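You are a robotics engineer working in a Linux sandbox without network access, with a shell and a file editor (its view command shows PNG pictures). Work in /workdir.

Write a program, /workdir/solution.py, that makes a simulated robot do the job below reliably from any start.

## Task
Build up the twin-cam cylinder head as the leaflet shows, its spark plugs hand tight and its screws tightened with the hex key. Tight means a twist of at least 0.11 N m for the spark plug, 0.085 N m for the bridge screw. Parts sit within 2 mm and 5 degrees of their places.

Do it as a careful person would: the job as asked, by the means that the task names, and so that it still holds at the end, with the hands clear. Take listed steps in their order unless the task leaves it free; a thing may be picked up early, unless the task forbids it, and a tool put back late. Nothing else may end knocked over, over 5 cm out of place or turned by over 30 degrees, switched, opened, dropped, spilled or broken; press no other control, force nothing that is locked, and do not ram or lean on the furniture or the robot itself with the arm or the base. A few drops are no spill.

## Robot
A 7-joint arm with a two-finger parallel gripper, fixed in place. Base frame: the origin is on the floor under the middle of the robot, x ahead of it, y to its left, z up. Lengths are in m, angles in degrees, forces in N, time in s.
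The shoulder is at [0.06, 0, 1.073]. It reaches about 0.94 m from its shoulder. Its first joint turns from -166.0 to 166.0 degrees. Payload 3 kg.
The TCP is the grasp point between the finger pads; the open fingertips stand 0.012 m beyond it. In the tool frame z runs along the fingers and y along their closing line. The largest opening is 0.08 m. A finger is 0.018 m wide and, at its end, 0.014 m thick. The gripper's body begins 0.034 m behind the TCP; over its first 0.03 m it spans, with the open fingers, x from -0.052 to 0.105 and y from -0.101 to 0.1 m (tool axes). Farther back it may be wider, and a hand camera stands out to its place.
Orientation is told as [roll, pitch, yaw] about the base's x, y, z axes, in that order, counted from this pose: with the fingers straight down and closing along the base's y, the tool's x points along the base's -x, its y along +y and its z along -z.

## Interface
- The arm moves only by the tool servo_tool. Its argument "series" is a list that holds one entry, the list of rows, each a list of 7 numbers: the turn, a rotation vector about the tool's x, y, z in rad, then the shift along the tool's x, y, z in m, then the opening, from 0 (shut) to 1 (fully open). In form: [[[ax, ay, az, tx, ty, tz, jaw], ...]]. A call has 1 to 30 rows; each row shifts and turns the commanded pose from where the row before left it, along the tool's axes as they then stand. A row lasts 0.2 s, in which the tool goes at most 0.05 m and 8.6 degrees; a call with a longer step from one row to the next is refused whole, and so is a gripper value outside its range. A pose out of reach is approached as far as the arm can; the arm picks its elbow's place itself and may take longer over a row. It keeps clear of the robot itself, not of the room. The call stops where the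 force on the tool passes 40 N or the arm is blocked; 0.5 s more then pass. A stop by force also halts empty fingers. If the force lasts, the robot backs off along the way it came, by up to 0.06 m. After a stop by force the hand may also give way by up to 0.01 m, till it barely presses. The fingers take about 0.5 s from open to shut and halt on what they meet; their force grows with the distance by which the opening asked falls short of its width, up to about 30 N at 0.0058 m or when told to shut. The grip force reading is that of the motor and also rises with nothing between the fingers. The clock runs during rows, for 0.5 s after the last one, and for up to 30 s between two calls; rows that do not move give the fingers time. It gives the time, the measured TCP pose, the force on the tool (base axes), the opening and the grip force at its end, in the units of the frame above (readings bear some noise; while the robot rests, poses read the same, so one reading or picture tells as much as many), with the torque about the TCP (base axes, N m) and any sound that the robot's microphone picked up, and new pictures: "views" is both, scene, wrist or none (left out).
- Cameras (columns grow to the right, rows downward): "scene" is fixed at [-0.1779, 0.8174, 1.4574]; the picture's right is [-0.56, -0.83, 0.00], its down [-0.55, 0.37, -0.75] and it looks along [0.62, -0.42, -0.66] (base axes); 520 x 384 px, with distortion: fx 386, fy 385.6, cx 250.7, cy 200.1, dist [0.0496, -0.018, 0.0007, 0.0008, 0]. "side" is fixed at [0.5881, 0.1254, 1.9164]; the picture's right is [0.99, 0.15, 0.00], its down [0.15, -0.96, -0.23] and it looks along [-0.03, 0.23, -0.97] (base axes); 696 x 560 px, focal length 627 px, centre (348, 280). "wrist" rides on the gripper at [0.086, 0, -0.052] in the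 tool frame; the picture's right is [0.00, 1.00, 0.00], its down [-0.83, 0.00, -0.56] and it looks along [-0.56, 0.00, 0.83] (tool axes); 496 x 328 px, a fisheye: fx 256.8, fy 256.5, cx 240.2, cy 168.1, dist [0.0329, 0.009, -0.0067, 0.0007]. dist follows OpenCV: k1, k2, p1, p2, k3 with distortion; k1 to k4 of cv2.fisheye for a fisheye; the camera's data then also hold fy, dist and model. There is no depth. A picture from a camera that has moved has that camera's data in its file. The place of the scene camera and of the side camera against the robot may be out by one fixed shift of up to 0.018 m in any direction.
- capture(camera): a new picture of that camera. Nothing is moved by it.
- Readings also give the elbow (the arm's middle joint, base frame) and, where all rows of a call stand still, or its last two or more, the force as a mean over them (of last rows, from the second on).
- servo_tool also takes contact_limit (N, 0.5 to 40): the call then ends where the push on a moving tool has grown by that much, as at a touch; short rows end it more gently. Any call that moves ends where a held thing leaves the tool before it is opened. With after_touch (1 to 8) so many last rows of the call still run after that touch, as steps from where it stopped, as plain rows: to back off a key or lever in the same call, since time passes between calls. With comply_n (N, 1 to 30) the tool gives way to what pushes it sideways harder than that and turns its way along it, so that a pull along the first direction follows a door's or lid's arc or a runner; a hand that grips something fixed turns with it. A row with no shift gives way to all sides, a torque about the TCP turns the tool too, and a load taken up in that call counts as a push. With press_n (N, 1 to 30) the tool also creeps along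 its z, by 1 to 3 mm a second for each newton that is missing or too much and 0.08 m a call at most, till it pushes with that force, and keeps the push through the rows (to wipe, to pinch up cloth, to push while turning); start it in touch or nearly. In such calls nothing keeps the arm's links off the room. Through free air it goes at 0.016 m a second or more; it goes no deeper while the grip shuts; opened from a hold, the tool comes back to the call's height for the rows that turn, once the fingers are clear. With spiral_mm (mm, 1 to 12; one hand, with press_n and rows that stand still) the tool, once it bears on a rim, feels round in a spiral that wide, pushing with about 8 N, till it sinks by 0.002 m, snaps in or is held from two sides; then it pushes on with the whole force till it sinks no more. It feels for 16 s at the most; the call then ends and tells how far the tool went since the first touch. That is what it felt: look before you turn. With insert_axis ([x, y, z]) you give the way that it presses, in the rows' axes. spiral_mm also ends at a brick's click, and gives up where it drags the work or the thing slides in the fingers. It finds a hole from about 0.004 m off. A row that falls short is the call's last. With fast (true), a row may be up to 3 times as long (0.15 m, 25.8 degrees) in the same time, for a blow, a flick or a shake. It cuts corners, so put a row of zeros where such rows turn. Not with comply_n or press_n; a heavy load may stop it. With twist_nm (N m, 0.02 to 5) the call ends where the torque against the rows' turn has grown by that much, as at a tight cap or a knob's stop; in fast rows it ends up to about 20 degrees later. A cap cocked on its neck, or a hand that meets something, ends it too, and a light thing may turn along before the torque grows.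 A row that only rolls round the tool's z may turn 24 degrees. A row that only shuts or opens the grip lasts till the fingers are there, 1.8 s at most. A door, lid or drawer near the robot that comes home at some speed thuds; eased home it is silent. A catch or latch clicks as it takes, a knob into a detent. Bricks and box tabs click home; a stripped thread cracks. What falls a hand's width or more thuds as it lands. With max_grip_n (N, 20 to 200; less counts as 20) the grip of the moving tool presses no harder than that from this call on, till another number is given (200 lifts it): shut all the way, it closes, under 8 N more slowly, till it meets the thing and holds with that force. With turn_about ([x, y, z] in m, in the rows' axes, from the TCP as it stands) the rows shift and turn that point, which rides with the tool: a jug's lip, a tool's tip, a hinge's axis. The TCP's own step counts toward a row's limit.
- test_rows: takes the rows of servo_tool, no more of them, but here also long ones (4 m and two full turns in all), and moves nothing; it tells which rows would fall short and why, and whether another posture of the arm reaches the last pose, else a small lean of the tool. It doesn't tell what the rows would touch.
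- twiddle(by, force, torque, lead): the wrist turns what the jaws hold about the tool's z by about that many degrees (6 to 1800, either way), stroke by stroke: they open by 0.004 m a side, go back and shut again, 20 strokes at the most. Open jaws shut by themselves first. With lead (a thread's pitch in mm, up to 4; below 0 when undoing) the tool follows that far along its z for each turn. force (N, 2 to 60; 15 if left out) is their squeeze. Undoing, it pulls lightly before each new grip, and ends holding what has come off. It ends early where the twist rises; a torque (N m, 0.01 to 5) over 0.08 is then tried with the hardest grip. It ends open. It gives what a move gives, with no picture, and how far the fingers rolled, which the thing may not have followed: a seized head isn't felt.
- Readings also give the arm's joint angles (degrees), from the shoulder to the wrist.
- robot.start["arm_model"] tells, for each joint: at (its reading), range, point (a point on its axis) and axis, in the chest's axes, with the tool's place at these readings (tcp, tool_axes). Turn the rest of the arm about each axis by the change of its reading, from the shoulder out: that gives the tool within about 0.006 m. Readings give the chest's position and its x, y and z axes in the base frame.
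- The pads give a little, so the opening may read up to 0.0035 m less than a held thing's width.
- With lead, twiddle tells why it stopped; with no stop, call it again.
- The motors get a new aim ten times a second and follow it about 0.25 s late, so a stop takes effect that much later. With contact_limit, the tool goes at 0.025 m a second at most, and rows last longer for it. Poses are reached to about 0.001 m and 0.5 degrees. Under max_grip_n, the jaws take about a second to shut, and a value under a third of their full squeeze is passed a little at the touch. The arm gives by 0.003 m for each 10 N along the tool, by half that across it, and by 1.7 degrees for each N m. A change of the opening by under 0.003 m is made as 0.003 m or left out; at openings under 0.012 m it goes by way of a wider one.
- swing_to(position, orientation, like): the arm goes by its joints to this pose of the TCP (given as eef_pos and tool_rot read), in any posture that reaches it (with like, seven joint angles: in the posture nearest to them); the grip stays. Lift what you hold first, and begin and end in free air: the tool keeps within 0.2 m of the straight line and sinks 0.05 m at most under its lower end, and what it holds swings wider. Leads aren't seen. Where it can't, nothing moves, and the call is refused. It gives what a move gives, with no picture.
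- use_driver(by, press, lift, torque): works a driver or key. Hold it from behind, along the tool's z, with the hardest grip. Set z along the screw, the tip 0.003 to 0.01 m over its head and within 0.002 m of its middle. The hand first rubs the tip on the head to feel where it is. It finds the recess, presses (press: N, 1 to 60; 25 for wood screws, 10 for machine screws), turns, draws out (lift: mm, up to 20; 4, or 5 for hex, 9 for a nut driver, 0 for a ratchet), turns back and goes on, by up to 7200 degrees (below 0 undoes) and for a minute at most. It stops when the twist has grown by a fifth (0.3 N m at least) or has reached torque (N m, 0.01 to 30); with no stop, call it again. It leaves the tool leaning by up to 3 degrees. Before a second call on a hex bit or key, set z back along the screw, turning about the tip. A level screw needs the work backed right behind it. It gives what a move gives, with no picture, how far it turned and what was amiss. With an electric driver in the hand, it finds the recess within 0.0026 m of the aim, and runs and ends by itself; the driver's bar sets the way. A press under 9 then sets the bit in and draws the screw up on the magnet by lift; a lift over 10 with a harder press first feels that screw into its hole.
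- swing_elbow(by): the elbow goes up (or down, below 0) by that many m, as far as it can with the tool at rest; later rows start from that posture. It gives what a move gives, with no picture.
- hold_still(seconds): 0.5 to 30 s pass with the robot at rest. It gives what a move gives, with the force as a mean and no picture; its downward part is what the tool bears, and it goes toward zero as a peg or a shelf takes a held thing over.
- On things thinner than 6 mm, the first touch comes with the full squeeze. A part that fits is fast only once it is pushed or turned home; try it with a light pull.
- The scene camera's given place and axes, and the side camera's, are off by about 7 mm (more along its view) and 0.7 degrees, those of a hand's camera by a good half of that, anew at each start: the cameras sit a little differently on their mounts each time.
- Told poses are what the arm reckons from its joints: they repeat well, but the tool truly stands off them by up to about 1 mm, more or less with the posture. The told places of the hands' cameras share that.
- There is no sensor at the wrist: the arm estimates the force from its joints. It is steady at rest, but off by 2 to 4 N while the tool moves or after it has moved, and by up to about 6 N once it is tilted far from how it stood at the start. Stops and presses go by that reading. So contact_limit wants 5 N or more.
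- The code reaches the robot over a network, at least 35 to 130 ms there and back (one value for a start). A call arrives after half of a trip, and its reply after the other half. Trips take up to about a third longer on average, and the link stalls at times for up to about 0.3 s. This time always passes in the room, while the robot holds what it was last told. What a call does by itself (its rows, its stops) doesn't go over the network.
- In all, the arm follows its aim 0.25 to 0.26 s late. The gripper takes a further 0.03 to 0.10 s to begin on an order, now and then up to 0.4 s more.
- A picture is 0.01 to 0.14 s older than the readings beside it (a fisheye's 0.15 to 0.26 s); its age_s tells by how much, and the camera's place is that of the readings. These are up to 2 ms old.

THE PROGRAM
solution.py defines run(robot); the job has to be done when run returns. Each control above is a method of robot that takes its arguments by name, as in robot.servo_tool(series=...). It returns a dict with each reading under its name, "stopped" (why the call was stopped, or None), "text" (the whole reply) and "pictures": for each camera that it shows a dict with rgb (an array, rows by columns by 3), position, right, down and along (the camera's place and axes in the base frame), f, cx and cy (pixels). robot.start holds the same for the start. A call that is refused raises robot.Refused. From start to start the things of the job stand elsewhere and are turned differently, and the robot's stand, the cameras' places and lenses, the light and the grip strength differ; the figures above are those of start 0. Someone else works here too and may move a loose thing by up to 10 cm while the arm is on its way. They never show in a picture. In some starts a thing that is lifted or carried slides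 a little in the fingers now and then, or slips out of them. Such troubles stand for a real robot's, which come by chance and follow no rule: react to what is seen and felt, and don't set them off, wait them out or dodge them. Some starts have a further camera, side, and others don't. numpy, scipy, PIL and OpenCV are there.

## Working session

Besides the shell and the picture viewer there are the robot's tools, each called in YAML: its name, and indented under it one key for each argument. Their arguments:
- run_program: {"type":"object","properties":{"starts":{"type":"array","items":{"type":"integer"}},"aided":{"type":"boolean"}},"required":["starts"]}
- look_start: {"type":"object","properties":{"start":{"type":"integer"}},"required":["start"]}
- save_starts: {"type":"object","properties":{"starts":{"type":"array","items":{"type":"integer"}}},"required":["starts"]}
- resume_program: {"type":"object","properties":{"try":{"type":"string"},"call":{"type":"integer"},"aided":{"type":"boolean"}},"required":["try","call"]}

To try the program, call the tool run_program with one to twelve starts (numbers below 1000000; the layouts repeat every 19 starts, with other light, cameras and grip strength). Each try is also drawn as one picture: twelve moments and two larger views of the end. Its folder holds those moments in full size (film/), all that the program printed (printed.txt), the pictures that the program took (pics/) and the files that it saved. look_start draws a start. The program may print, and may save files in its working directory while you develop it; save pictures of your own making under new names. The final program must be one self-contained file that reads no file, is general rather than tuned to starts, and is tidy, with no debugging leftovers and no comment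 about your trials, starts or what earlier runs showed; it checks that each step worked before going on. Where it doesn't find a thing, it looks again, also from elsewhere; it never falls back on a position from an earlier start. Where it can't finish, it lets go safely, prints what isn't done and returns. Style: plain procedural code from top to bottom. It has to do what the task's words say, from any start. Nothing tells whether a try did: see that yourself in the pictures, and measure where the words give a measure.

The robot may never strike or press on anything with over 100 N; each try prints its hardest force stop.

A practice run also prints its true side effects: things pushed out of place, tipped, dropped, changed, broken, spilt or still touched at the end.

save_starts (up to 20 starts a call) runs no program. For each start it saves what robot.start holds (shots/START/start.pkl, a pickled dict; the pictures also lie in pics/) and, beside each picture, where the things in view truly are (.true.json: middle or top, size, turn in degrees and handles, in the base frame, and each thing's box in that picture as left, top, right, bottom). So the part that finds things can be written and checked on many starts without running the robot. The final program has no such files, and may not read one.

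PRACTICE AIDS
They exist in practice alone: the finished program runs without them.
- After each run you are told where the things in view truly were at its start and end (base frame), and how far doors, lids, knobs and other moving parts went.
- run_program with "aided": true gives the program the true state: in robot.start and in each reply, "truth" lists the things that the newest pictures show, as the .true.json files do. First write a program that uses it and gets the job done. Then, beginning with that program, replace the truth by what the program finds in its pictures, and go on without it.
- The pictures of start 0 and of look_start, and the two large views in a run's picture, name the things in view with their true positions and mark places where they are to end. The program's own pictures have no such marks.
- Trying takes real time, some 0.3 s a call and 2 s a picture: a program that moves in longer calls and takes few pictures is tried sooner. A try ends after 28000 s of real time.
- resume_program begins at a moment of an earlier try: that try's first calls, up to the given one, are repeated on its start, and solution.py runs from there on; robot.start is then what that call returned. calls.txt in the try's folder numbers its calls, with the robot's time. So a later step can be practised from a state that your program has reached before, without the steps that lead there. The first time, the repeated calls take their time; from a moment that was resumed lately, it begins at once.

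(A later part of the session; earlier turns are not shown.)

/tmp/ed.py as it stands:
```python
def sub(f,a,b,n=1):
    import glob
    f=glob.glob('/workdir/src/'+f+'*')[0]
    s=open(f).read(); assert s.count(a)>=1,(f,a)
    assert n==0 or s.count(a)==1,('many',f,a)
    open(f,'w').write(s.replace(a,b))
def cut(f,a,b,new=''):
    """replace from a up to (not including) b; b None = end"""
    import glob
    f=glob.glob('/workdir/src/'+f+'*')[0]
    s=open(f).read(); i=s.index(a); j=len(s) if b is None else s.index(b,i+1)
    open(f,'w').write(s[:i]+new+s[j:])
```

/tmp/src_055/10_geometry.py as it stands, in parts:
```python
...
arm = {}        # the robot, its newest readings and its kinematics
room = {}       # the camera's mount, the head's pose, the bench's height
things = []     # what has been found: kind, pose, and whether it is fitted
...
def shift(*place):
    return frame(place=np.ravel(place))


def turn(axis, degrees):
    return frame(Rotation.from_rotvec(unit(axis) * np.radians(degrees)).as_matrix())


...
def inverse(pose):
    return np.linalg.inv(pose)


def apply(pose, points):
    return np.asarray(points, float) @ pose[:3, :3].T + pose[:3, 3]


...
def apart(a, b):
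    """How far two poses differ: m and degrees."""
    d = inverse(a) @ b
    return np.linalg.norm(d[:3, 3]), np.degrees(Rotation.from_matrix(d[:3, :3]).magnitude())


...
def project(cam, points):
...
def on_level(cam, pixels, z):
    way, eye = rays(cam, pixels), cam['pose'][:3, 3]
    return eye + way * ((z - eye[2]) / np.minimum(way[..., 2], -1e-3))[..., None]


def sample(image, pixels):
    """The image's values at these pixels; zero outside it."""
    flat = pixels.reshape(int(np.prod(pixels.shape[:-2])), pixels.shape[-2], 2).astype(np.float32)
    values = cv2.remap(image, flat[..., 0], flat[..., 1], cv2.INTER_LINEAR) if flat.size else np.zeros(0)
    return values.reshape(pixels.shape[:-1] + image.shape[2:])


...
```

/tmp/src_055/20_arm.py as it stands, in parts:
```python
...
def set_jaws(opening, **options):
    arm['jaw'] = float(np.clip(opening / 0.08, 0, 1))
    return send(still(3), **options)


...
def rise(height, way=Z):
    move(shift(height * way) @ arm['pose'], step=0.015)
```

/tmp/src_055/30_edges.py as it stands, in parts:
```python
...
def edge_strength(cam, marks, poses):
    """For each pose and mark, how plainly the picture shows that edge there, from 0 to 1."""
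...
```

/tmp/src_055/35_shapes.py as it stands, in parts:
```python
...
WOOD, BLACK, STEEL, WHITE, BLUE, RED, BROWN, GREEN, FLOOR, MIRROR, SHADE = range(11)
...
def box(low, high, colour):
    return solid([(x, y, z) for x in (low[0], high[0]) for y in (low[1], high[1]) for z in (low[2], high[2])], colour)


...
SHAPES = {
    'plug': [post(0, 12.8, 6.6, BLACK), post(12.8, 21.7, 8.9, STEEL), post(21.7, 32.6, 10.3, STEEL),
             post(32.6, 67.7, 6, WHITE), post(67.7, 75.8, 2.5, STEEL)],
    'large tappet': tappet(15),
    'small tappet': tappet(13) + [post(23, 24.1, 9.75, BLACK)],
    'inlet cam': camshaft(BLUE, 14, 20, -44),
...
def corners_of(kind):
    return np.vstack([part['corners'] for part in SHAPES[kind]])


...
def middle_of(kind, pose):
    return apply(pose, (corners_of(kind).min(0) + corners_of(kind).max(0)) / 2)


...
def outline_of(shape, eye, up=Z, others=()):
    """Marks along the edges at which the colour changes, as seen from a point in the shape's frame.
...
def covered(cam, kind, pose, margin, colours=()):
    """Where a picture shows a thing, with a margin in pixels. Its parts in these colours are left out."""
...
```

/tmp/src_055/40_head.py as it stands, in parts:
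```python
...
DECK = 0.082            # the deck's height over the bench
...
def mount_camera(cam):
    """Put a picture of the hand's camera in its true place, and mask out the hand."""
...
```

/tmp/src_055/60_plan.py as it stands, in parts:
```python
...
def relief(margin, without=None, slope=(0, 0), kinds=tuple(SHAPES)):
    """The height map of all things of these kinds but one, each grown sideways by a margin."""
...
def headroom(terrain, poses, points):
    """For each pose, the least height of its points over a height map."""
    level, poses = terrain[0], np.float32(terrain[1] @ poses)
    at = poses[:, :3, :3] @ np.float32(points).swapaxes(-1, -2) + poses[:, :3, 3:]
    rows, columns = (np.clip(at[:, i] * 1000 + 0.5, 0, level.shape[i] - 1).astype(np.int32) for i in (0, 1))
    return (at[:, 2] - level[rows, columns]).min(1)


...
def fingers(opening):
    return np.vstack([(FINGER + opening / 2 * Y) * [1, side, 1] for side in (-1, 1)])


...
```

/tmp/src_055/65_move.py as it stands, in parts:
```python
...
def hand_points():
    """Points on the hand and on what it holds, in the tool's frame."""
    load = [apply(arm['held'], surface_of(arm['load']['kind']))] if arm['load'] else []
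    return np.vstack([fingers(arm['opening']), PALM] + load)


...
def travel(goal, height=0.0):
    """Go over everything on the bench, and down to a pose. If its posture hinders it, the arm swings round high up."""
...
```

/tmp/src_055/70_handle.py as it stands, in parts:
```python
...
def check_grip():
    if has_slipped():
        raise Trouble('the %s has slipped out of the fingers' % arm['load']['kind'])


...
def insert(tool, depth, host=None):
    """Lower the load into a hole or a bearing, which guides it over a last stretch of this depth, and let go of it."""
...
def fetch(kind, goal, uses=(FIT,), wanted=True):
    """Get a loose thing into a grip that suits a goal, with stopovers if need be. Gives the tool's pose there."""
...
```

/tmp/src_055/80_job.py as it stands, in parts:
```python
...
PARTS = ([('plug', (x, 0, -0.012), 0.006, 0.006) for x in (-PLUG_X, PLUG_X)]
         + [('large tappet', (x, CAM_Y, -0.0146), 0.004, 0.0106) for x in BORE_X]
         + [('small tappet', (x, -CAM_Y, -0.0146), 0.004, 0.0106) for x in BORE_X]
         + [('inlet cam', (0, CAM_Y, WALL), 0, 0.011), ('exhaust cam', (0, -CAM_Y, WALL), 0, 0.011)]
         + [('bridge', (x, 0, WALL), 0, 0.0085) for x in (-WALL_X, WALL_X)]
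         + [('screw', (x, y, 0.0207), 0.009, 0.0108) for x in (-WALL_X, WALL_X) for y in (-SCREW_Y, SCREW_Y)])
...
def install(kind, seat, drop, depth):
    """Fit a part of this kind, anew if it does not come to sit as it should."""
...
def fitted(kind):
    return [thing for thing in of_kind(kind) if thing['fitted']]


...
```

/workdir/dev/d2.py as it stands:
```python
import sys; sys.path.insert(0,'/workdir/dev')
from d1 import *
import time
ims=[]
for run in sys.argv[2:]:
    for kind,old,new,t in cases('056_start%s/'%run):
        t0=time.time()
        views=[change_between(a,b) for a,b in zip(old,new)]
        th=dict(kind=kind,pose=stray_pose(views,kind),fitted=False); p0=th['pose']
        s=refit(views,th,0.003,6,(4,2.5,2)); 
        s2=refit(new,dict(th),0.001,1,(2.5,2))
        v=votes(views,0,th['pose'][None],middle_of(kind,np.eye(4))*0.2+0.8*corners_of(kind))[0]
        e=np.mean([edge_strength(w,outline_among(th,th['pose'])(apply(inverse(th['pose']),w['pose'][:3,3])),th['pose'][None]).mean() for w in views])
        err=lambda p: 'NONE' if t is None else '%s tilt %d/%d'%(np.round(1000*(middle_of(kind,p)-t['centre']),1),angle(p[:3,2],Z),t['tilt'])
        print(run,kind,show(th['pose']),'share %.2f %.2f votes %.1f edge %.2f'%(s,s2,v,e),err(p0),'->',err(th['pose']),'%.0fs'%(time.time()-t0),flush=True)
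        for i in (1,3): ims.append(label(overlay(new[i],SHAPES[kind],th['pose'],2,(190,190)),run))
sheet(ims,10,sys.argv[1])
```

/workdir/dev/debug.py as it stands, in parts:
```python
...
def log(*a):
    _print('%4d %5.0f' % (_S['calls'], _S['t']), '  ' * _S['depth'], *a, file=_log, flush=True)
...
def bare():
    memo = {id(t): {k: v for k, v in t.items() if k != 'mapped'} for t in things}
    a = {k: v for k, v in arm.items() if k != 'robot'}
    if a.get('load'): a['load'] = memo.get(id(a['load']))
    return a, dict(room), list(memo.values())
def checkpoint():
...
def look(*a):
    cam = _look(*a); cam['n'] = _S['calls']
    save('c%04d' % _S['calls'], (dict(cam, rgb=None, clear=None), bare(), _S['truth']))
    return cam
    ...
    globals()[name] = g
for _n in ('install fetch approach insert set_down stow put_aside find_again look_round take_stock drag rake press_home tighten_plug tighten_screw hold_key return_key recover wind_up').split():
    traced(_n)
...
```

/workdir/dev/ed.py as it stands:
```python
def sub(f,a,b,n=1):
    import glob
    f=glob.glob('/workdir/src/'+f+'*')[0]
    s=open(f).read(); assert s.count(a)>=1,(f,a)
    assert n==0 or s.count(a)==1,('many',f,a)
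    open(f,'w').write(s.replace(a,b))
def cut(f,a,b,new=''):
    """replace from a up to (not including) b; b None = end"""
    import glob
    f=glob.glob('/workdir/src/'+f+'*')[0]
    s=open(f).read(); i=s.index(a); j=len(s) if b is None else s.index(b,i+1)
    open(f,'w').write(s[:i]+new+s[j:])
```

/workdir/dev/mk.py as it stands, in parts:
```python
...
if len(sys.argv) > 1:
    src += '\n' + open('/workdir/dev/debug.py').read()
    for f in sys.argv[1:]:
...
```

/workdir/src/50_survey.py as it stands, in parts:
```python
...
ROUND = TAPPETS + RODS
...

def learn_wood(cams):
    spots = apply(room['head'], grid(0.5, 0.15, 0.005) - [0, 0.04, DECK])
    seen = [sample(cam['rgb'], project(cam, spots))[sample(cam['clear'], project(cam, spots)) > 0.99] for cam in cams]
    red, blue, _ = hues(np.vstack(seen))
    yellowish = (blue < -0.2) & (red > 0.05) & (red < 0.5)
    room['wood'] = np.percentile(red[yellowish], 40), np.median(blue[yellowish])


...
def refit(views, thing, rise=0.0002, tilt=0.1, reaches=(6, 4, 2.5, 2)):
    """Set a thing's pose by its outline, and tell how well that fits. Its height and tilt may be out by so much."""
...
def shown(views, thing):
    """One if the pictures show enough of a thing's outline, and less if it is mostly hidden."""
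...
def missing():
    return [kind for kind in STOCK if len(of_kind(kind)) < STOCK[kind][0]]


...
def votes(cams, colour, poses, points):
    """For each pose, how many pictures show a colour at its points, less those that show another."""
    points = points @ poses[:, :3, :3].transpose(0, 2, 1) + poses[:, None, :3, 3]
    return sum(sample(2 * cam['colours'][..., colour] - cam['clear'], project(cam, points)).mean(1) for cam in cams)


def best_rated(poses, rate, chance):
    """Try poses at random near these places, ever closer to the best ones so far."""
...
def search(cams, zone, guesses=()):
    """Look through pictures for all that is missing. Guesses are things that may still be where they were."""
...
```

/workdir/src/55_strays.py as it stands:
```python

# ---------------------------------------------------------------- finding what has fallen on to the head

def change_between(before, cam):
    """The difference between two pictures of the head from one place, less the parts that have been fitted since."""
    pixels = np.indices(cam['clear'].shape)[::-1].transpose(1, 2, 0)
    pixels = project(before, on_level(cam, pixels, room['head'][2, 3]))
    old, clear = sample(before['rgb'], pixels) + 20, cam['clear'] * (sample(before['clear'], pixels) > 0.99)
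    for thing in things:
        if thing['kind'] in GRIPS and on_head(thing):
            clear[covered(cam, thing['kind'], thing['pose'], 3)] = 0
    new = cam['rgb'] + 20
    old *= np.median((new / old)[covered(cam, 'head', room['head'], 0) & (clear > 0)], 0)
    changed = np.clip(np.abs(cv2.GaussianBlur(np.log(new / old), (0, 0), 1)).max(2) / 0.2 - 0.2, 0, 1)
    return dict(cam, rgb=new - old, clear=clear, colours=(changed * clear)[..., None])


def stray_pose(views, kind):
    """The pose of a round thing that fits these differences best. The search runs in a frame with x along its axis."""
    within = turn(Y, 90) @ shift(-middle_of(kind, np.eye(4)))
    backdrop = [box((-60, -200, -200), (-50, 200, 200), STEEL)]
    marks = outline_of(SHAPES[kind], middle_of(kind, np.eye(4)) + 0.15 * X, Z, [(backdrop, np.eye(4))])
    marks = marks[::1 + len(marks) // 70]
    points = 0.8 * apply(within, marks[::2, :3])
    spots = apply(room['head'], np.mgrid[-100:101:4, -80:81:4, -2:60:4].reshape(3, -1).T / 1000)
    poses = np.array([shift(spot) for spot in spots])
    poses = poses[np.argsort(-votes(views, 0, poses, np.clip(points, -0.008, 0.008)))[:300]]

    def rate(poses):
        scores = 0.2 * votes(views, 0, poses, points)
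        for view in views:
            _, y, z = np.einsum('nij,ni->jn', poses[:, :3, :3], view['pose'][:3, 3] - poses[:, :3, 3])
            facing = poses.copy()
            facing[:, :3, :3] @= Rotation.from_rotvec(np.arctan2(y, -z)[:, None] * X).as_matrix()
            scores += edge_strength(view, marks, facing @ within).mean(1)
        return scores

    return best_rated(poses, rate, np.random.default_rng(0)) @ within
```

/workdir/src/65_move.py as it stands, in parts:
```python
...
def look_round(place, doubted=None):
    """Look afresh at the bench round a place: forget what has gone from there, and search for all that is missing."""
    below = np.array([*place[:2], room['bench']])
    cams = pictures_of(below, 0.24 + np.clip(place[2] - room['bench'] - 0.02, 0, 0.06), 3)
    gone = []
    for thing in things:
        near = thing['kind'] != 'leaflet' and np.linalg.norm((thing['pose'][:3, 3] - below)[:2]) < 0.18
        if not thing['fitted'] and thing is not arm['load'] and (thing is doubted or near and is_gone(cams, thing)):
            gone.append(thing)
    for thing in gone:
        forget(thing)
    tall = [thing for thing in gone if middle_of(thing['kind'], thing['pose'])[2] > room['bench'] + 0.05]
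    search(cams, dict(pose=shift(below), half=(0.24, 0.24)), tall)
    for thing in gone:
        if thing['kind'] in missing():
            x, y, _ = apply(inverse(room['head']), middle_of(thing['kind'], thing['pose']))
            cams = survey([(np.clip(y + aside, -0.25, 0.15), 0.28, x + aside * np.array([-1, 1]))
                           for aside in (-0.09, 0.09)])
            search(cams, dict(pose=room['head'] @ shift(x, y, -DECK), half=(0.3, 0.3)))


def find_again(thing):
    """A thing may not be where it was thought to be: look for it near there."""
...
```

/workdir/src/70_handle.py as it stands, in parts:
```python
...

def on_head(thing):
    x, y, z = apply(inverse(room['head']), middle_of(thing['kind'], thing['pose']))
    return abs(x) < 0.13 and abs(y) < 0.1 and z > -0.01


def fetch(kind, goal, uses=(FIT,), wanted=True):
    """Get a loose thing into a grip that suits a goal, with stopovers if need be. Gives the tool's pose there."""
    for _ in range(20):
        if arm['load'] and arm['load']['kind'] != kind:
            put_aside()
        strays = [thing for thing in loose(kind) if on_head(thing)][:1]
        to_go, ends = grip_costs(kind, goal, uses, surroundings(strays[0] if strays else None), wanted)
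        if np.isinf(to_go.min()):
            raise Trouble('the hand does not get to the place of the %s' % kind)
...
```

```bash
cd /workdir; export OMP_NUM_THREADS=1 OPENBLAS_NUM_THREADS=1; sed -i 's/np.mgrid\[-100:101:4, -80:81:4, -2:60:4\]/np.mgrid[-100:101:5, -80:81:5, 0:60:5]/' src/55_strays.py
python3 dev/d2.py /tmp/a.png 260 261 262 > /tmp/o1.txt 2>&1 & python3 dev/d2.py /tmp/b.png 264 265 267 > /tmp/o2.txt 2>&1; wait; cat /tmp/o1.txt /tmp/o2.txt; python3 -c "
import cv2,numpy as np
cv2.imwrite('/tmp/a.png',np.vstack([cv2.imread('/tmp/a.png'),cv2.imread('/tmp/b.png')]))"
```

```text
260 plug <56.0 -131.3 -11.6|0.19 0.65 0.73> share 0.17 0.12 votes -0.8 edge 0.17 NONE -> NONE 6s
260 large tappet <-15.9 47.1 15.4|0.86 0.51 0.01> share 0.73 0.72 votes 3.7 edge 0.71 [ 0.3 -0.7 -0.1] tilt 87/89 -> [ 0.  -0.5 -0.2] tilt 89/89 7s
260 small tappet <53.3 16.0 0.2|-0.01 -0.00 1.00> share 0.81 0.77 votes 3.3 edge 0.72 [ 0.7 -0.5 -1.4] tilt 2/0 -> [ 0.5 -0.3 -0.5] tilt 0/0 7s
260 large tappet <-39.4 -30.4 0.6|0.03 -0.00 1.00> share 0.58 0.65 votes 2.3 edge 0.45 [ 1.6 -0.4 -0.7] tilt 5/0 -> [ 0.3 -0.1 -0.2] tilt 1/0 7s
260 plug <54.8 -143.3 -63.7|-0.27 0.72 0.64> share 0.23 0.21 votes 1.3 edge 0.22 NONE -> NONE 6s
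261 plug <-28.4 -25.6 0.9|-0.00 -0.00 1.00> share 0.70 0.68 votes 3.4 edge 0.79 [ 1.   0.5 -1.5] tilt 1/0 -> [0.8 0.2 0.3] tilt 0/0 6s
261 large tappet <0.7 34.0 24.0|-0.02 -0.00 -1.00> share 0.57 0.61 votes 1.9 edge 0.51 [ 0.2  1.1 -1.4] tilt 171/0 -> [ 0.4  0.2 -0.5] tilt 178/0 7s
261 small tappet <59.1 1.0 -4.9|0.70 0.44 0.57> share 0.20 0.15 votes 3.6 edge 0.33 [ -0.8  -4.  -11.7] tilt 53/90 -> [  0.7  -4.8 -11.5] tilt 55/90 8s
261 large tappet <-54.3 27.1 0.3|0.04 -0.01 1.00> share 0.66 0.64 votes 1.7 edge 0.47 [-0.7  1.  -0.3] tilt 5/0 -> [ 0.5  0.6 -0.2] tilt 2/0 8s
261 plug <-27.2 21.1 6.7|-0.04 1.00 -0.01> share 0.83 0.87 votes 4.0 edge 0.88 [1.6 0.5 0.3] tilt 90/91 -> [ 0.5  0.5 -0.2] tilt 90/91 6s
262 plug <-22.0 25.2 10.7|-0.40 -0.92 -0.00> share 0.89 0.88 votes 3.4 edge 0.97 [-1.1  1.  -0.1] tilt 88/90 -> [-0.1  0.4  0.2] tilt 90/90 6s
262 large tappet <30.2 -49.1 13.6|-0.01 0.02 -1.00> share 0.42 0.39 votes 1.8 edge 0.46 [ -0.6   0.3 -10.1] tilt 178/0 -> [ -0.4   0.  -10.8] tilt 178/0 9s
262 small tappet <19.5 13.1 0.6|0.01 -0.02 1.00> share 0.75 0.77 votes 3.5 edge 0.67 [-0.6  0.7 -0.4] tilt 1/0 -> [-0.7  0.5  0.2] tilt 1/0 9s
262 large tappet <-42.4 33.5 24.9|-0.06 0.00 -1.00> share 0.55 0.55 votes 2.0 edge 0.46 [-2.   0.8  0.4] tilt 171/0 -> [-1.1  0.2  0.5] tilt 176/0 8s
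262 plug <30.4 33.4 -9.6|-0.34 0.65 0.68> share 0.78 0.81 votes 3.3 edge 0.89 [-0.5 -0.3  1.5] tilt 50/47 -> [-0.6 -0.2  0.6] tilt 47/47 6s
264 plug <31.7 6.0 1.0|0.01 -0.00 1.00> share 0.73 0.72 votes 3.0 edge 0.82 [-0.2  0.9 -0.2] tilt 2/0 -> [-0.4  1.2  0.4] tilt 0/0 6s
264 large tappet <17.2 46.9 -13.8|0.40 -0.18 0.90> share 0.45 0.46 votes 3.9 edge 0.44 [  7.   47.8 -14.8] tilt 25/0 -> [  6.9  47.7 -15.5] tilt 26/0 7s
/workdir/dev/d2.py:13: RuntimeWarning: Mean of empty slice.
  e=np.mean([edge_strength(w,outline_among(th,th['pose'])(apply(inverse(th['pose']),w['pose'][:3,3])),th['pose'][None]).mean() for w in views])
numpy/_core/_methods.py:144: RuntimeWarning: invalid value encountered in scalar divide
  ret = ret.dtype.type(ret / rcount)
264 small tappet <49.8 43.7 9.0|0.71 0.15 -0.69> share 0.33 0.27 votes 2.8 edge nan [0.4 1.7 3.5] tilt 131/0 -> [1.2 2.6 3.1] tilt 133/0 7s
264 large tappet <-61.2 -19.4 0.5|0.03 0.04 1.00> share 0.55 0.55 votes 2.0 edge 0.46 [-0.4 -0.6  0. ] tilt 3/0 -> [-0.8 -0.1 -0. ] tilt 2/0 7s
264 plug <-58.8 23.8 1.1|0.00 0.01 1.00> share 0.81 0.80 votes 3.1 edge 0.81 [ 0.1  1.4 -0.8] tilt 2/0 -> [0.  1.  0.5] tilt 0/0 5s
265 plug <31.2 -15.8 10.4|0.36 0.93 0.00> share 0.86 0.90 votes 3.1 edge 0.94 [1.3 0.3 1.1] tilt 88/90 -> [ 0.6  0.5 -0.1] tilt 89/90 6s
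265 large tappet <1.5 23.4 23.8|-0.02 -0.00 -1.00> share 0.68 0.69 votes 1.3 edge 0.58 [ 0.7 -0.  -1.4] tilt 178/0 -> [ 0.3 -0.1 -0.7] tilt 179/0 7s
265 small tappet <15.7 -38.4 12.8|-0.56 0.82 0.04> share 0.63 0.61 votes 2.3 edge 0.71 [-0.3 -0.1 -0.2] tilt 90/91 -> [-0.5  0.2 -0.2] tilt 87/91 7s
265 large tappet <58.1 -47.9 5.1|-0.46 0.39 -0.80> share 0.36 0.37 votes 3.3 edge 0.52 [  1.4   4.5 -14.9] tilt 147/116 -> [  1.9   5.5 -16. ] tilt 142/116 7s
265 plug <-37.0 -32.1 10.3|-0.24 -0.97 0.01> share 0.81 0.81 votes 3.2 edge 0.77 [-0.1  0.2  1.3] tilt 89/90 -> [-0.1  0.   0.1] tilt 89/90 6s
267 plug <42.9 -29.3 6.6|-0.85 -0.53 -0.00> share 0.84 0.87 votes 3.1 edge 0.90 [-0.1 -0.4  0.7] tilt 90/91 -> [ 0.1 -0.7  0.3] tilt 90/91 6s
267 large tappet <-23.9 -36.1 -16.5|0.03 -0.30 0.95> share 0.68 0.18 votes 3.4 edge 0.53 [ -7.4  -2.9 -18.6] tilt 19/0 -> [ -5.3  -0.6 -17.3] tilt 17/0 8s
267 small tappet <-58.4 7.8 0.2|0.02 -0.00 1.00> share 0.70 0.69 votes 3.2 edge 0.62 [-0.5 -0.6 -0.5] tilt 0/0 -> [-0.4 -0.5 -0. ] tilt 0/0 9s
267 large tappet <-54.5 16.2 24.3|0.03 0.02 1.00> share 0.54 0.66 votes 2.4 edge 0.45 [-1.1 -0.4  0.1] tilt 5/0 -> [-0.4 -0.3  0.1] tilt 1/0 9s
267 plug <133.2 86.4 -12.3|-0.31 -0.69 0.65> share 0.17 0.08 votes 0.0 edge 0.09 NONE -> NONE 6s
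```

```bash
cd /workdir; export OMP_NUM_THREADS=1 OPENBLAS_NUM_THREADS=1; python3 - <<'E'
import sys; sys.path.insert(0,'dev')
from ed import *
sub('55',"        scores = 0.2 * votes(views, 0, poses, points)\n","        scores = 0.1 * votes(views, 0, poses, points) - 500 * np.maximum(lowest - poses[:, 2, 3], 0)\n")
sub('55',"    points = 0.8 * apply(within, marks[::2, :3])\n","    points, lowest = 0.8 * apply(within, marks[::2, :3]), room['head'][2, 3] + 0.6 * corners_of(kind)[:, 0].max()\n")
sub('55',"0:60:5","5:60:5")
E
python3 dev/d2.py /tmp/a.png 260 261 262 > /tmp/o1.txt 2>&1 & python3 dev/d2.py /tmp/b.png 264 265 267 > /tmp/o2.txt 2>&1; wait; cat /tmp/o1.txt /tmp/o2.txt | sed 's/edge.*->//' | grep -v Warn; python3 -c "
import cv2,numpy as np
cv2.imwrite('/tmp/a.png',np.vstack([cv2.imread('/tmp/a.png'),cv2.imread('/tmp/b.png')]))"
```

```text
260 plug <54.9 -128.6 -10.1|0.23 0.64 0.73> share 0.14 0.13 votes -0.8  NONE 7s
260 large tappet <5.0 59.4 15.6|-0.86 -0.51 -0.01> share 0.72 0.70 votes 3.7  [ 0.3 -0.6 -0.2] tilt 90/89 8s
260 small tappet <53.2 16.0 0.2|-0.00 -0.00 1.00> share 0.81 0.77 votes 3.3  [ 0.4 -0.3 -0.5] tilt 0/0 8s
260 large tappet <-39.4 -30.4 0.6|0.03 -0.00 1.00> share 0.61 0.64 votes 2.2  [ 0.3 -0.1 -0.2] tilt 1/0 7s
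260 plug <59.5 -108.4 -20.8|0.13 0.61 0.78> share 0.13 0.11 votes -2.3  NONE 6s
261 plug <-28.3 -25.6 0.9|-0.00 -0.00 1.00> share 0.70 0.68 votes 3.4  [0.8 0.1 0.4] tilt 0/0 6s
261 large tappet <0.7 34.1 23.8|-0.02 0.00 -1.00> share 0.55 0.62 votes 1.9  [ 0.5  0.2 -0.6] tilt 179/0 8s
261 small tappet <62.6 -1.1 14.3|-0.56 0.75 -0.36> share 0.19 0.15 votes 3.3  [ 2.3  6.8 -3.4] tilt 110/90 7s
261 large tappet <-53.4 26.8 24.4|-0.04 0.01 -1.00> share 0.65 0.65 votes 1.7  [ 0.4  0.6 -0.1] tilt 177/0 7s
261 plug <-27.2 21.1 6.7|-0.04 1.00 -0.01> share 0.83 0.87 votes 4.0  [ 0.5  0.5 -0.2] tilt 90/91 6s
262 plug <-22.0 25.2 10.7|-0.40 -0.92 -0.00> share 0.88 0.88 votes 3.4  [-0.2  0.4  0.2] tilt 90/90 6s
262 large tappet <30.6 -49.4 23.9|-0.02 -0.00 -1.00> share 0.59 0.65 votes 1.1  [-1.  -0.2 -0.5] tilt 178/0 7s
262 small tappet <19.5 13.1 0.6|0.01 -0.02 1.00> share 0.77 0.78 votes 3.5  [-0.8  0.6  0.2] tilt 1/0 8s
262 large tappet <-42.4 33.5 25.0|-0.05 0.00 -1.00> share 0.57 0.55 votes 2.0  [-1.1  0.2  0.5] tilt 176/0 7s
262 plug <30.3 33.4 -9.7|-0.34 0.65 0.68> share 0.80 0.81 votes 3.3  [-0.6 -0.2  0.6] tilt 47/47 6s
264 plug <31.7 6.0 1.0|0.01 0.00 1.00> share 0.75 0.73 votes 3.0  [-0.4  1.2  0.4] tilt 0/0 7s
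264 large tappet <19.5 39.9 -3.5|0.47 0.08 0.88> share 0.21 0.27 votes 3.5  [ 6.4 42.8 -5.4] tilt 28/0 8s
264 small tappet <59.9 46.3 0.1|-0.57 -0.32 0.76> share 0.26 0.22 votes 2.0  [-4.7  4.3 11.8] tilt 40/0 8s
264 large tappet <-61.2 -19.4 0.5|0.03 0.04 1.00> share 0.55 0.56 votes 2.0  [-0.8 -0.1  0. ] tilt 2/0 8s
264 plug <-58.7 23.9 1.1|0.00 0.01 1.00> share 0.81 0.80 votes 3.1  [0.  1.  0.4] tilt 0/0 6s
265 plug <31.2 -15.8 10.4|0.36 0.93 -0.00> share 0.89 0.90 votes 3.1  [ 0.6  0.5 -0.1] tilt 90/90 6s
265 large tappet <1.5 23.3 23.9|-0.02 -0.01 -1.00> share 0.68 0.70 votes 1.2  [ 0.1 -0.  -0.6] tilt 178/0 7s
265 small tappet <15.7 -38.3 12.7|-0.56 0.83 0.05> share 0.63 0.62 votes 2.3  [-0.4  0.2 -0.2] tilt 87/91 8s
265 large tappet <27.4 -10.5 12.8|0.34 0.88 -0.34> share 0.34 0.28 votes 3.2  [45.1 26.7 -2.8] tilt 110/116 7s
265 plug <-37.0 -32.1 10.3|-0.24 -0.97 0.01> share 0.79 0.81 votes 3.2  [-0.1  0.   0.2] tilt 89/90 6s
267 plug <42.9 -29.3 6.6|-0.85 -0.53 -0.00> share 0.83 0.87 votes 3.1  [ 0.1 -0.7  0.3] tilt 90/91 6s
267 large tappet <-17.1 -35.3 0.1|-0.08 -0.03 1.00> share 0.36 0.43 votes 1.7  [ 1.4 -1.6 -0.2] tilt 5/0 7s
267 small tappet <-58.4 7.8 0.2|0.02 -0.00 1.00> share 0.69 0.69 votes 3.2  [-0.3 -0.5  0. ] tilt 1/0 8s
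267 large tappet <-54.5 16.2 24.3|0.03 0.02 1.00> share 0.54 0.66 votes 2.4  [-0.4 -0.3  0.1] tilt 1/0 7s
267 plug <136.1 86.6 -15.9|-0.33 -0.70 0.64> share 0.14 0.08 votes 0.0  NONE 6s
```

```bash
cd /workdir; python3 - <<'E'
import sys; sys.path.insert(0,'dev')
from ed import *
sub('45',"""    learn_wood(cams)
""","""    learn_wood(cams)
    room['bare head'] = cams[1:6]
""")
cut('70','def on_head(','def fetch(')
open('src/55_strays.py','w').write('''

# ---------------------------------------------------------------- finding what has fallen on to the head

def on_head(thing):
    x, y, z = apply(inverse(room['head']), middle_of(thing['kind'], thing['pose']))
    return abs(x) < 0.13 and abs(y) < 0.1 and z > -0.01


def change_between(before, cam):
    """The difference between two pictures of the head from one place, without the parts that are known to be on it."""
    pixels = np.indices(cam['clear'].shape)[::-1].transpose(1, 2, 0)
    pixels = project(before, on_level(cam, pixels, room['head'][2, 3]))
    old, new = sample(before['rgb'], pixels) + 20, cam['rgb'] + 20
    clear = cam['clear'] * (sample(before['clear'], pixels) > 0.99)
    for thing in filter(on_head, things):
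        clear[covered(cam, thing['kind'], thing['pose'], 3)] = 0
    old *= np.median((new / old)[covered(cam, 'head', room['head'], 0) & (clear > 0)], 0)
    changed = np.clip(np.abs(cv2.GaussianBlur(np.log(new / old), (0, 0), 1)).max(2) / 0.2 - 0.2, 0, 1)
    return dict(cam, rgb=new - old, clear=clear, colours=(changed * clear)[..., None])


def stray_pose(views, kind):
    """The pose of a round thing that fits these differences best. The search runs in a frame with x along its axis."""
    middle, backdrop = middle_of(kind, np.eye(4)), [box((-60, -200, -200), (-50, 200, 200), STEEL)]
    marks = outline_of(SHAPES[kind], middle + 0.15 * X, Z, [(backdrop, np.eye(4))])
    marks, within = marks[::1 + len(marks) // 70], turn(Y, 90) @ shift(-middle)
    points, lowest = 0.8 * apply(within, marks[::2, :3]), room['head'][2, 3] + 0.6 * corners_of(kind)[:, 0].max()

    def rate(poses):
        scores = 0.1 * votes(views, 0, poses, points) - 500 * np.maximum(lowest - poses[:, 2, 3], 0)
        for view in views:
            _, y, z = np.einsum('nij,ni->jn', poses[:, :3, :3], view['pose'][:3, 3] - poses[:, :3, 3])
            facing = poses.copy()
            facing[:, :3, :3] @= Rotation.from_rotvec(np.arctan2(y, -z)[:, None] * X).as_matrix()
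            scores += edge_strength(view, marks, facing @ within).mean(1)
        return scores

    spots = apply(room['head'], np.mgrid[-100:101:5, -80:81:5, 5:60:5].reshape(3, -1).T / 1000)
    places = np.array([shift(spot) for spot in spots])
    places = places[np.argsort(-votes(views, 0, places, np.clip(points, -0.008, 0.008)))[:300]]
    pose = best_rated(places, rate, np.random.default_rng(0))
    return pose @ turn(Z, 180 * (kind == 'large tappet' and pose[2, 0] < 0)) @ within       # its ends look alike


def search_head(kind):
    """Look for a round thing on the head, by comparing that with the pictures of it that were taken at first."""
    views = []
    for before in room['bare head']:
        travel(before['reading'], DECK + 0.1)
        views.append(change_between(mount_camera(before), look()))
    thing = dict(kind=kind, pose=stray_pose(views, kind), fitted=False)
    if refit(views, thing, 0.003, 6, (4, 2.5, 2)) * shown(views, thing) > 0.45:
        things.append(thing)
''')
sub('65',"""            search(cams, dict(pose=room['head'] @ shift(x, y, -DECK), half=(0.3, 0.3)))
""","""            search(cams, dict(pose=room['head'] @ shift(x, y, -DECK), half=(0.3, 0.3)))
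        if thing['kind'] in missing() and thing['kind'] in ROUND:
            search_head(thing['kind'])
""")
s=open('dev/debug.py').read()
s=s.replace("return a, dict(room), list(memo.values())","return a, {k: v for k, v in room.items() if k != 'bare head'}, list(memo.values())")
s=s.replace("recover wind_up'","recover wind_up search_head'")
open('dev/debug.py','w').write(s)
E
awk 'length>120' src/*; grep -n "def dislodge" -A32 src/75_drag.py; grep -n "on_head\|lies_flat" src/75_drag.py
cat > dev/drop2.py <<'E'
_insert2 = insert
_D = dict(done=set(), rng=None)
def insert(tool, depth, host=None):
    k = sum(t['fitted'] for t in things) - 1
    if k in (0, 1, 3, 5, 7, 9) and k not in _D['done'] and not host:
        _D['done'].add(k)
        rng = _D['rng'] = _D['rng'] or np.random.default_rng(int(abs(room['head'][1, 3]) * 1e6))
        kind, spot, drop, depth = PARTS[k]
        for _ in range(30):
            to = apply(room['head'], (rng.uniform(-0.06, 0.06), rng.uniform(-0.035, 0.035), spot[2]))
            goal = shift(to - apply(room['head'], spot)) @ shift(0, 0, depth + 0.025 + rng.uniform(0, 0.02)) @ tool
            if headroom(relief(0.008), goal[None], np.vstack([hand_points(), fingers(0.05)]))[0] > 0.005: break
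        travel(goal)
        thing = arm['load']; arm['load'] = None
        set_jaws(0.045); log('DROPPED', kind); rise(0.05)
        set_jaws(0); arm['load'] = thing
        check_grip()
    return _insert2(tool, depth, host)
def build():
    for kind, spot, drop, depth in PARTS[:10]:
        seat = room['head'] @ shift(spot)
        if not any(apart(thing['pose'], seat)[0] < 0.005 for thing in fitted(kind)):
            install(kind, seat, drop, depth)
check_camshafts = report = return_key = lambda: None
E
python3 dev/mk.py dev/drop2.py
```

```text
217:def dislodge(candidates, to_go):
218-    plan = min((plan_drag(thing, to_go) for thing in candidates), key=lambda plan: plan['cost'])
219-    if np.isfinite(plan['cost']):
220-        drag(plan)
221-    elif candidates[0]['kind'] == 'key':
222-        raise Lost('the key lies where the hand cannot get at it')
223-    else:
224-        rake(candidates[0]['kind'], to_go)
2657 lines
```

run_program:
  starts: [260,261,262,266,267]
  aided: true

```text
start 260: the program ran to its end; ended at 1840 s after 642 calls; force stops 1, the hardest at 42 N; side effects: none; picture: runs/057_start260/film.png
truly, at the start (base frame, m): large tappet middle [0.49, 0.507, 0.752], turned 161.0 degrees; large tappet middle [0.156, 0.441, 0.752], turned -132.0 degrees; large tappet middle [0.272, 0.236, 0.752], turned -39.0 degrees; large tappet middle [0.066, 0.529, 0.752], turned -6.0 degrees; small tappet middle [-0.006, 0.488, 0.752], turned -30.0 degrees; small tappet middle [0.288, 0.652, 0.752], turned 153.0 degrees; small tappet middle [0.27, 0.352, 0.752], turned -64.0 degrees; small tappet middle [0.186, 0.322, 0.752], turned 42.0 degrees; inlet camshaft middle [0.196, 0.508, 0.776], turned -42.0 degrees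; exhaust camshaft middle [0.253, 0.564, 0.776], turned -42.0 degrees; bearing bridge middle [0.6, 0.164, 0.749], turned 7.0 degrees; bearing bridge middle [0.763, 0.197, 0.749], turned 9.0 degrees; spark plug middle [0.376, 0.13, 0.75], turned 29.0 degrees; spark plug middle [0.512, -0.039, 0.75], turned 42.0 degrees; bridge screw middle [0.403, 0.174, 0.744], turned -170.0 degrees; bridge screw middle [0.667, 0.102, 0.744], turned 83.0 degrees
truly, at the end (base frame, m): large tappet middle [0.539, 0.314, 0.819], turned 179.0 degrees; large tappet middle [0.479, 0.373, 0.819], turned 72.0 degrees; large tappet middle [0.515, 0.338, 0.819], turned 38.0 degrees; large tappet middle [0.455, 0.398, 0.819], turned -141.0 degrees; small tappet middle [0.394, 0.337, 0.819], turned 106.0 degrees; small tappet middle [0.419, 0.312, 0.819], turned -112.0 degrees; small tappet middle [0.487, 0.346, 0.834], turned 92.0 degrees; small tappet middle [0.453, 0.278, 0.819], turned 117.0 degrees; inlet camshaft middle [0.196, 0.508, 0.776], turned -42.0 degrees; exhaust camshaft middle [0.253, 0.564, 0.776], turned -42.0 degrees; bearing bridge middle [0.6, 0.164, 0.749], turned 7.0 degrees; bearing bridge middle [0.763, 0.197, 0.749], turned 9.0 degrees; spark plug middle [0.437, 0.355, 0.848], turned -3.0 degrees; spark plug middle [0.496, 0.296, 0.848], turned 25.0 degrees; bridge screw middle [0.403, 0.174, 0.744], turned -170.0 degrees; bridge screw middle [0.667, 0.102, 0.744], turned 83.0 degrees
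66 Trying again: the plug has slipped out of the fingers
145 Trying again: the plug has slipped out of the fingers
210 Trying again: the large tappet has slipped out of the fingers
307 Trying again: the large tappet has slipped out of the fingers
408 Trying again: the small tappet has slipped out of the fingers
467 Trying again: the arm did not get there: None
641 Stopped: no small tappet is to be found
642 end t=1840 cpu=273

start 261: the program ran to its end; ended at 2255 s after 791 calls; force stops 1, the hardest at 48 N; side effects: none; picture: runs/057_start261/film.png
truly, at the start (base frame, m): large tappet middle [0.393, 0.581, 0.752], turned 96.0 degrees; large tappet middle [0.35, 0.314, 0.752], turned 71.0 degrees; large tappet middle [0.341, 0.741, 0.752], turned -120.0 degrees; large tappet middle [0.339, 0.528, 0.752], turned 64.0 degrees; small tappet middle [0.405, 0.7, 0.752], turned -10.0 degrees; small tappet middle [0.704, 0.561, 0.752], turned 20.0 degrees; small tappet middle [0.383, 0.419, 0.752], turned 115.0 degrees; small tappet middle [0.355, 0.625, 0.752], turned -1.0 degrees; inlet camshaft middle [0.532, 0.618, 0.776], turned -85.0 degrees; exhaust camshaft middle [0.612, 0.619, 0.776], turned -85.0 degrees; bearing bridge middle [0.394, -0.196, 0.749], turned 85.0 degrees; bearing bridge middle [0.701, -0.012, 0.749], turned 163.0 degrees; spark plug middle [0.619, 0.112, 0.75], turned -174.0 degrees; spark plug middle [0.387, 0.211, 0.75], turned 90.0 degrees; bridge screw middle [0.718, 0.235, 0.744], turned 21.0 degrees; bridge screw middle [0.481, 0.136, 0.744], turned -171.0 degrees
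truly, at the end (base frame, m): large tappet middle [0.603, 0.36, 0.819], turned 116.0 degrees; large tappet middle [0.603, 0.275, 0.819], turned 32.0 degrees; large tappet middle [0.603, 0.24, 0.819], turned 39.0 degrees; large tappet middle [0.603, 0.324, 0.819], turned 84.0 degrees; small tappet middle [0.517, 0.275, 0.819], turned 29.0 degrees; small tappet middle [0.581, 0.303, 0.834], turned 60.0 degrees; small tappet middle [0.517, 0.325, 0.819], turned -136.0 degrees; small tappet middle [0.517, 0.36, 0.819], turned 79.0 degrees; inlet camshaft middle [0.532, 0.618, 0.776], turned -85.0 degrees; exhaust camshaft middle [0.612, 0.619, 0.776], turned -85.0 degrees; bearing bridge middle [0.394, -0.196, 0.749], turned 85.0 degrees; bearing bridge middle [0.701, -0.012, 0.749], turned 163.0 degrees; spark plug middle [0.56, 0.342, 0.848], turned -129.0 degrees; spark plug middle [0.56, 0.258, 0.848], turned 59.0 degrees; bridge screw middle [0.718, 0.235, 0.744], turned 21.0 degrees; bridge screw middle [0.481, 0.136, 0.744], turned -171.0 degrees
85 Trying again: the plug has slipped out of the fingers
189 Trying again: the plug has slipped out of the fingers
291 Trying again: the large tappet has slipped out of the fingers
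417 Trying again: the large tappet has slipped out of the fingers
517 Trying again: the small tappet has slipped out of the fingers
617 Trying again: the small tappet has slipped out of the fingers
790 Stopped: no small tappet is to be found
791 end t=2255 cpu=348

start 262: the program ran to its end; ended at 1903 s after 640 calls; force stops 0; side effects: none; picture: runs/057_start262/film.png
truly, at the start (base frame, m): large tappet middle [0.45, 0.129, 0.752], turned 5.0 degrees; large tappet middle [0.526, 0.06, 0.752], turned 159.0 degrees; large tappet middle [0.538, 0.231, 0.752], turned 114.0 degrees; large tappet middle [0.545, 0.175, 0.752], turned -140.0 degrees; small tappet middle [0.482, -0.075, 0.752], turned 13.0 degrees; small tappet middle [0.5, 0.329, 0.752], turned 117.0 degrees; small tappet middle [0.583, 0.088, 0.752], turned -8.0 degrees; small tappet middle [0.429, -0.251, 0.752], turned 40.0 degrees; inlet camshaft middle [0.645, 0.134, 0.776], turned -89.0 degrees; exhaust camshaft middle [0.83, 0.197, 0.758], turned -94.0 degrees; bearing bridge middle [0.499, -0.196, 0.749], turned 11.0 degrees; bearing bridge middle [0.732, -0.396, 0.749], turned -63.0 degrees; spark plug middle [0.447, -0.446, 0.75], turned -159.0 degrees; spark plug middle [0.61, -0.399, 0.75], turned 8.0 degrees; bridge screw middle [0.659, -0.304, 0.744], turned -163.0 degrees; bridge screw middle [0.83, -0.143, 0.744], turned -78.0 degrees
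truly, at the end (base frame, m): large tappet middle [0.703, -0.09, 0.819], turned 35.0 degrees; large tappet middle [0.703, -0.126, 0.819], turned 179.0 degrees; large tappet middle [0.703, -0.175, 0.819], turned 45.0 degrees; large tappet middle [0.703, -0.21, 0.819], turned -45.0 degrees; small tappet middle [0.617, -0.21, 0.819], turned -107.0 degrees; small tappet middle [0.617, -0.174, 0.819], turned 166.0 degrees; small tappet middle [0.617, -0.09, 0.819], turned -69.0 degrees; small tappet middle [0.617, -0.126, 0.819], turned -54.0 degrees; inlet camshaft middle [0.645, 0.134, 0.776], turned -89.0 degrees; exhaust camshaft middle [0.83, 0.197, 0.758], turned -94.0 degrees; bearing bridge middle [0.499, -0.196, 0.749], turned 11.0 degrees; bearing bridge middle [0.732, -0.396, 0.749], turned -63.0 degrees; spark plug middle [0.66, -0.108, 0.848], turned 180.0 degrees; spark plug middle [0.66, -0.192, 0.848], turned 173.0 degrees; bridge screw middle [0.659, -0.304, 0.744], turned -163.0 degrees; bridge screw middle [0.83, -0.143, 0.744], turned -78.0 degrees
65 Trying again: the plug has slipped out of the fingers
165 Trying again: the plug has slipped out of the fingers
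273 Trying again: the large tappet has slipped out of the fingers
372 Trying again: the large tappet has slipped out of the fingers
473 Trying again: the small tappet has slipped out of the fingers
572 Trying again: the small tappet has slipped out of the fingers
640 end t=1903 cpu=249

start 266: the program ran to its end; ended at 2309 s after 800 calls; force stops 1, the hardest at 46 N; side effects: none; picture: runs/057_start266/film.png
truly, at the start (base frame, m): large tappet middle [0.404, 0.539, 0.752], turned -155.0 degrees; large tappet middle [0.351, 0.584, 0.752], turned -72.0 degrees; large tappet middle [0.489, 0.376, 0.752], turned 19.0 degrees; large tappet middle [0.26, 0.649, 0.752], turned 178.0 degrees; small tappet middle [0.361, 0.445, 0.752], turned -87.0 degrees; small tappet middle [0.471, 0.293, 0.752], turned -98.0 degrees; small tappet middle [0.419, 0.474, 0.752], turned 132.0 degrees; small tappet middle [0.214, 0.744, 0.752], turned -170.0 degrees; inlet camshaft middle [0.407, 0.655, 0.776], turned -40.0 degrees; exhaust camshaft middle [0.462, 0.713, 0.776], turned -40.0 degrees; bearing bridge middle [0.791, 0.272, 0.749], turned 74.0 degrees; bearing bridge middle [0.925, 0.088, 0.749], turned -130.0 degrees; spark plug middle [0.543, 0.181, 0.75], turned 136.0 degrees; spark plug middle [0.739, 0.202, 0.75], turned -145.0 degrees; bridge screw middle [0.803, 0.447, 0.744], turned 114.0 degrees; bridge screw middle [0.672, 0.107, 0.744], turned 27.0 degrees
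truly, at the end (base frame, m): large tappet middle [0.716, 0.42, 0.819], turned 90.0 degrees; large tappet middle [0.632, 0.504, 0.819], turned -136.0 degrees; large tappet middle [0.657, 0.479, 0.819], turned 33.0 degrees; large tappet middle [0.691, 0.444, 0.819], turned 53.0 degrees; small tappet middle [0.571, 0.443, 0.819], turned -82.0 degrees; small tappet middle [0.655, 0.359, 0.819], turned -153.0 degrees; small tappet middle [0.595, 0.418, 0.819], turned 92.0 degrees; small tappet middle [0.63, 0.383, 0.819], turned 15.0 degrees; inlet camshaft middle [0.407, 0.655, 0.776], turned -40.0 degrees; exhaust camshaft middle [0.462, 0.713, 0.776], turned -40.0 degrees; bearing bridge middle [0.791, 0.272, 0.749], turned 74.0 degrees; bearing bridge middle [0.925, 0.088, 0.749], turned -130.0 degrees; spark plug middle [0.614, 0.461, 0.848], turned 165.0 degrees; spark plug middle [0.673, 0.402, 0.848], turned -138.0 degrees; bridge screw middle [0.803, 0.447, 0.744], turned 114.0 degrees; bridge screw middle [0.672, 0.107, 0.744], turned 27.0 degrees
62 Trying again: the plug has slipped out of the fingers
157 Trying again: the plug has slipped out of the fingers
261 Trying again: the large tappet has slipped out of the fingers
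367 Trying again: the large tappet has slipped out of the fingers
489 Trying again: the small tappet has slipped out of the fingers
519 Trying again: the arm met something
696 Trying again: the small tappet has slipped out of the fingers
800 end t=2309 cpu=395

start 267: the program ran to its end; ended at 2381 s after 845 calls; force stops 0; side effects: none; picture: runs/057_start267/film.png
truly, at the start (base frame, m): large tappet middle [0.366, 0.365, 0.752], turned 148.0 degrees; large tappet middle [0.199, 0.619, 0.752], turned -76.0 degrees; large tappet middle [0.184, 0.526, 0.752], turned 27.0 degrees; large tappet middle [0.358, 0.572, 0.752], turned -173.0 degrees; small tappet middle [0.273, 0.396, 0.752], turned 69.0 degrees; small tappet middle [0.434, 0.261, 0.752], turned -97.0 degrees; small tappet middle [0.414, 0.506, 0.752], turned -99.0 degrees; small tappet middle [0.253, 0.474, 0.752], turned 162.0 degrees; inlet camshaft middle [0.429, 0.639, 0.776], turned -40.0 degrees; exhaust camshaft middle [0.485, 0.696, 0.776], turned -40.0 degrees; bearing bridge middle [0.731, 0.227, 0.749], turned 134.0 degrees; bearing bridge middle [0.819, 0.243, 0.749], turned -52.0 degrees; spark plug middle [0.819, 0.377, 0.75], turned -96.0 degrees; spark plug middle [0.503, 0.229, 0.75], turned 114.0 degrees; bridge screw middle [0.449, 0.349, 0.744], turned -117.0 degrees; bridge screw middle [0.573, 0.118, 0.744], turned 125.0 degrees
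truly, at the end (base frame, m): large tappet middle [0.621, 0.444, 0.819], turned 173.0 degrees; large tappet middle [0.656, 0.409, 0.819], turned -130.0 degrees; large tappet middle [0.596, 0.469, 0.819], turned 31.0 degrees; large tappet middle [0.681, 0.385, 0.819], turned -30.0 degrees; small tappet middle [0.595, 0.348, 0.819], turned 136.0 degrees; small tappet middle [0.536, 0.408, 0.819], turned -82.0 degrees; small tappet middle [0.586, 0.376, 0.835], turned 57.0 degrees; small tappet middle [0.56, 0.383, 0.819], turned 57.0 degrees; inlet camshaft middle [0.429, 0.639, 0.776], turned -40.0 degrees; exhaust camshaft middle [0.485, 0.696, 0.776], turned -40.0 degrees; bearing bridge middle [0.731, 0.227, 0.749], turned 134.0 degrees; bearing bridge middle [0.819, 0.243, 0.749], turned -52.0 degrees; spark plug middle [0.638, 0.367, 0.848], turned 149.0 degrees; spark plug middle [0.578, 0.426, 0.848], turned 46.0 degrees; bridge screw middle [0.449, 0.349, 0.744], turned -117.0 degrees; bridge screw middle [0.573, 0.118, 0.744], turned 125.0 degrees
80 Trying again: the plug has slipped out of the fingers
161 Trying again: the plug has slipped out of the fingers
266 Trying again: the large tappet has slipped out of the fingers
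370 Trying again: the large tappet has slipped out of the fingers
474 Trying again: the small tappet has slipped out of the fingers
576 Trying again: the small tappet has slipped out of the fingers
739 Trying again: the arm did not get there: None
844 Stopped: no small tappet is to be found
845 end t=2381 cpu=386
```

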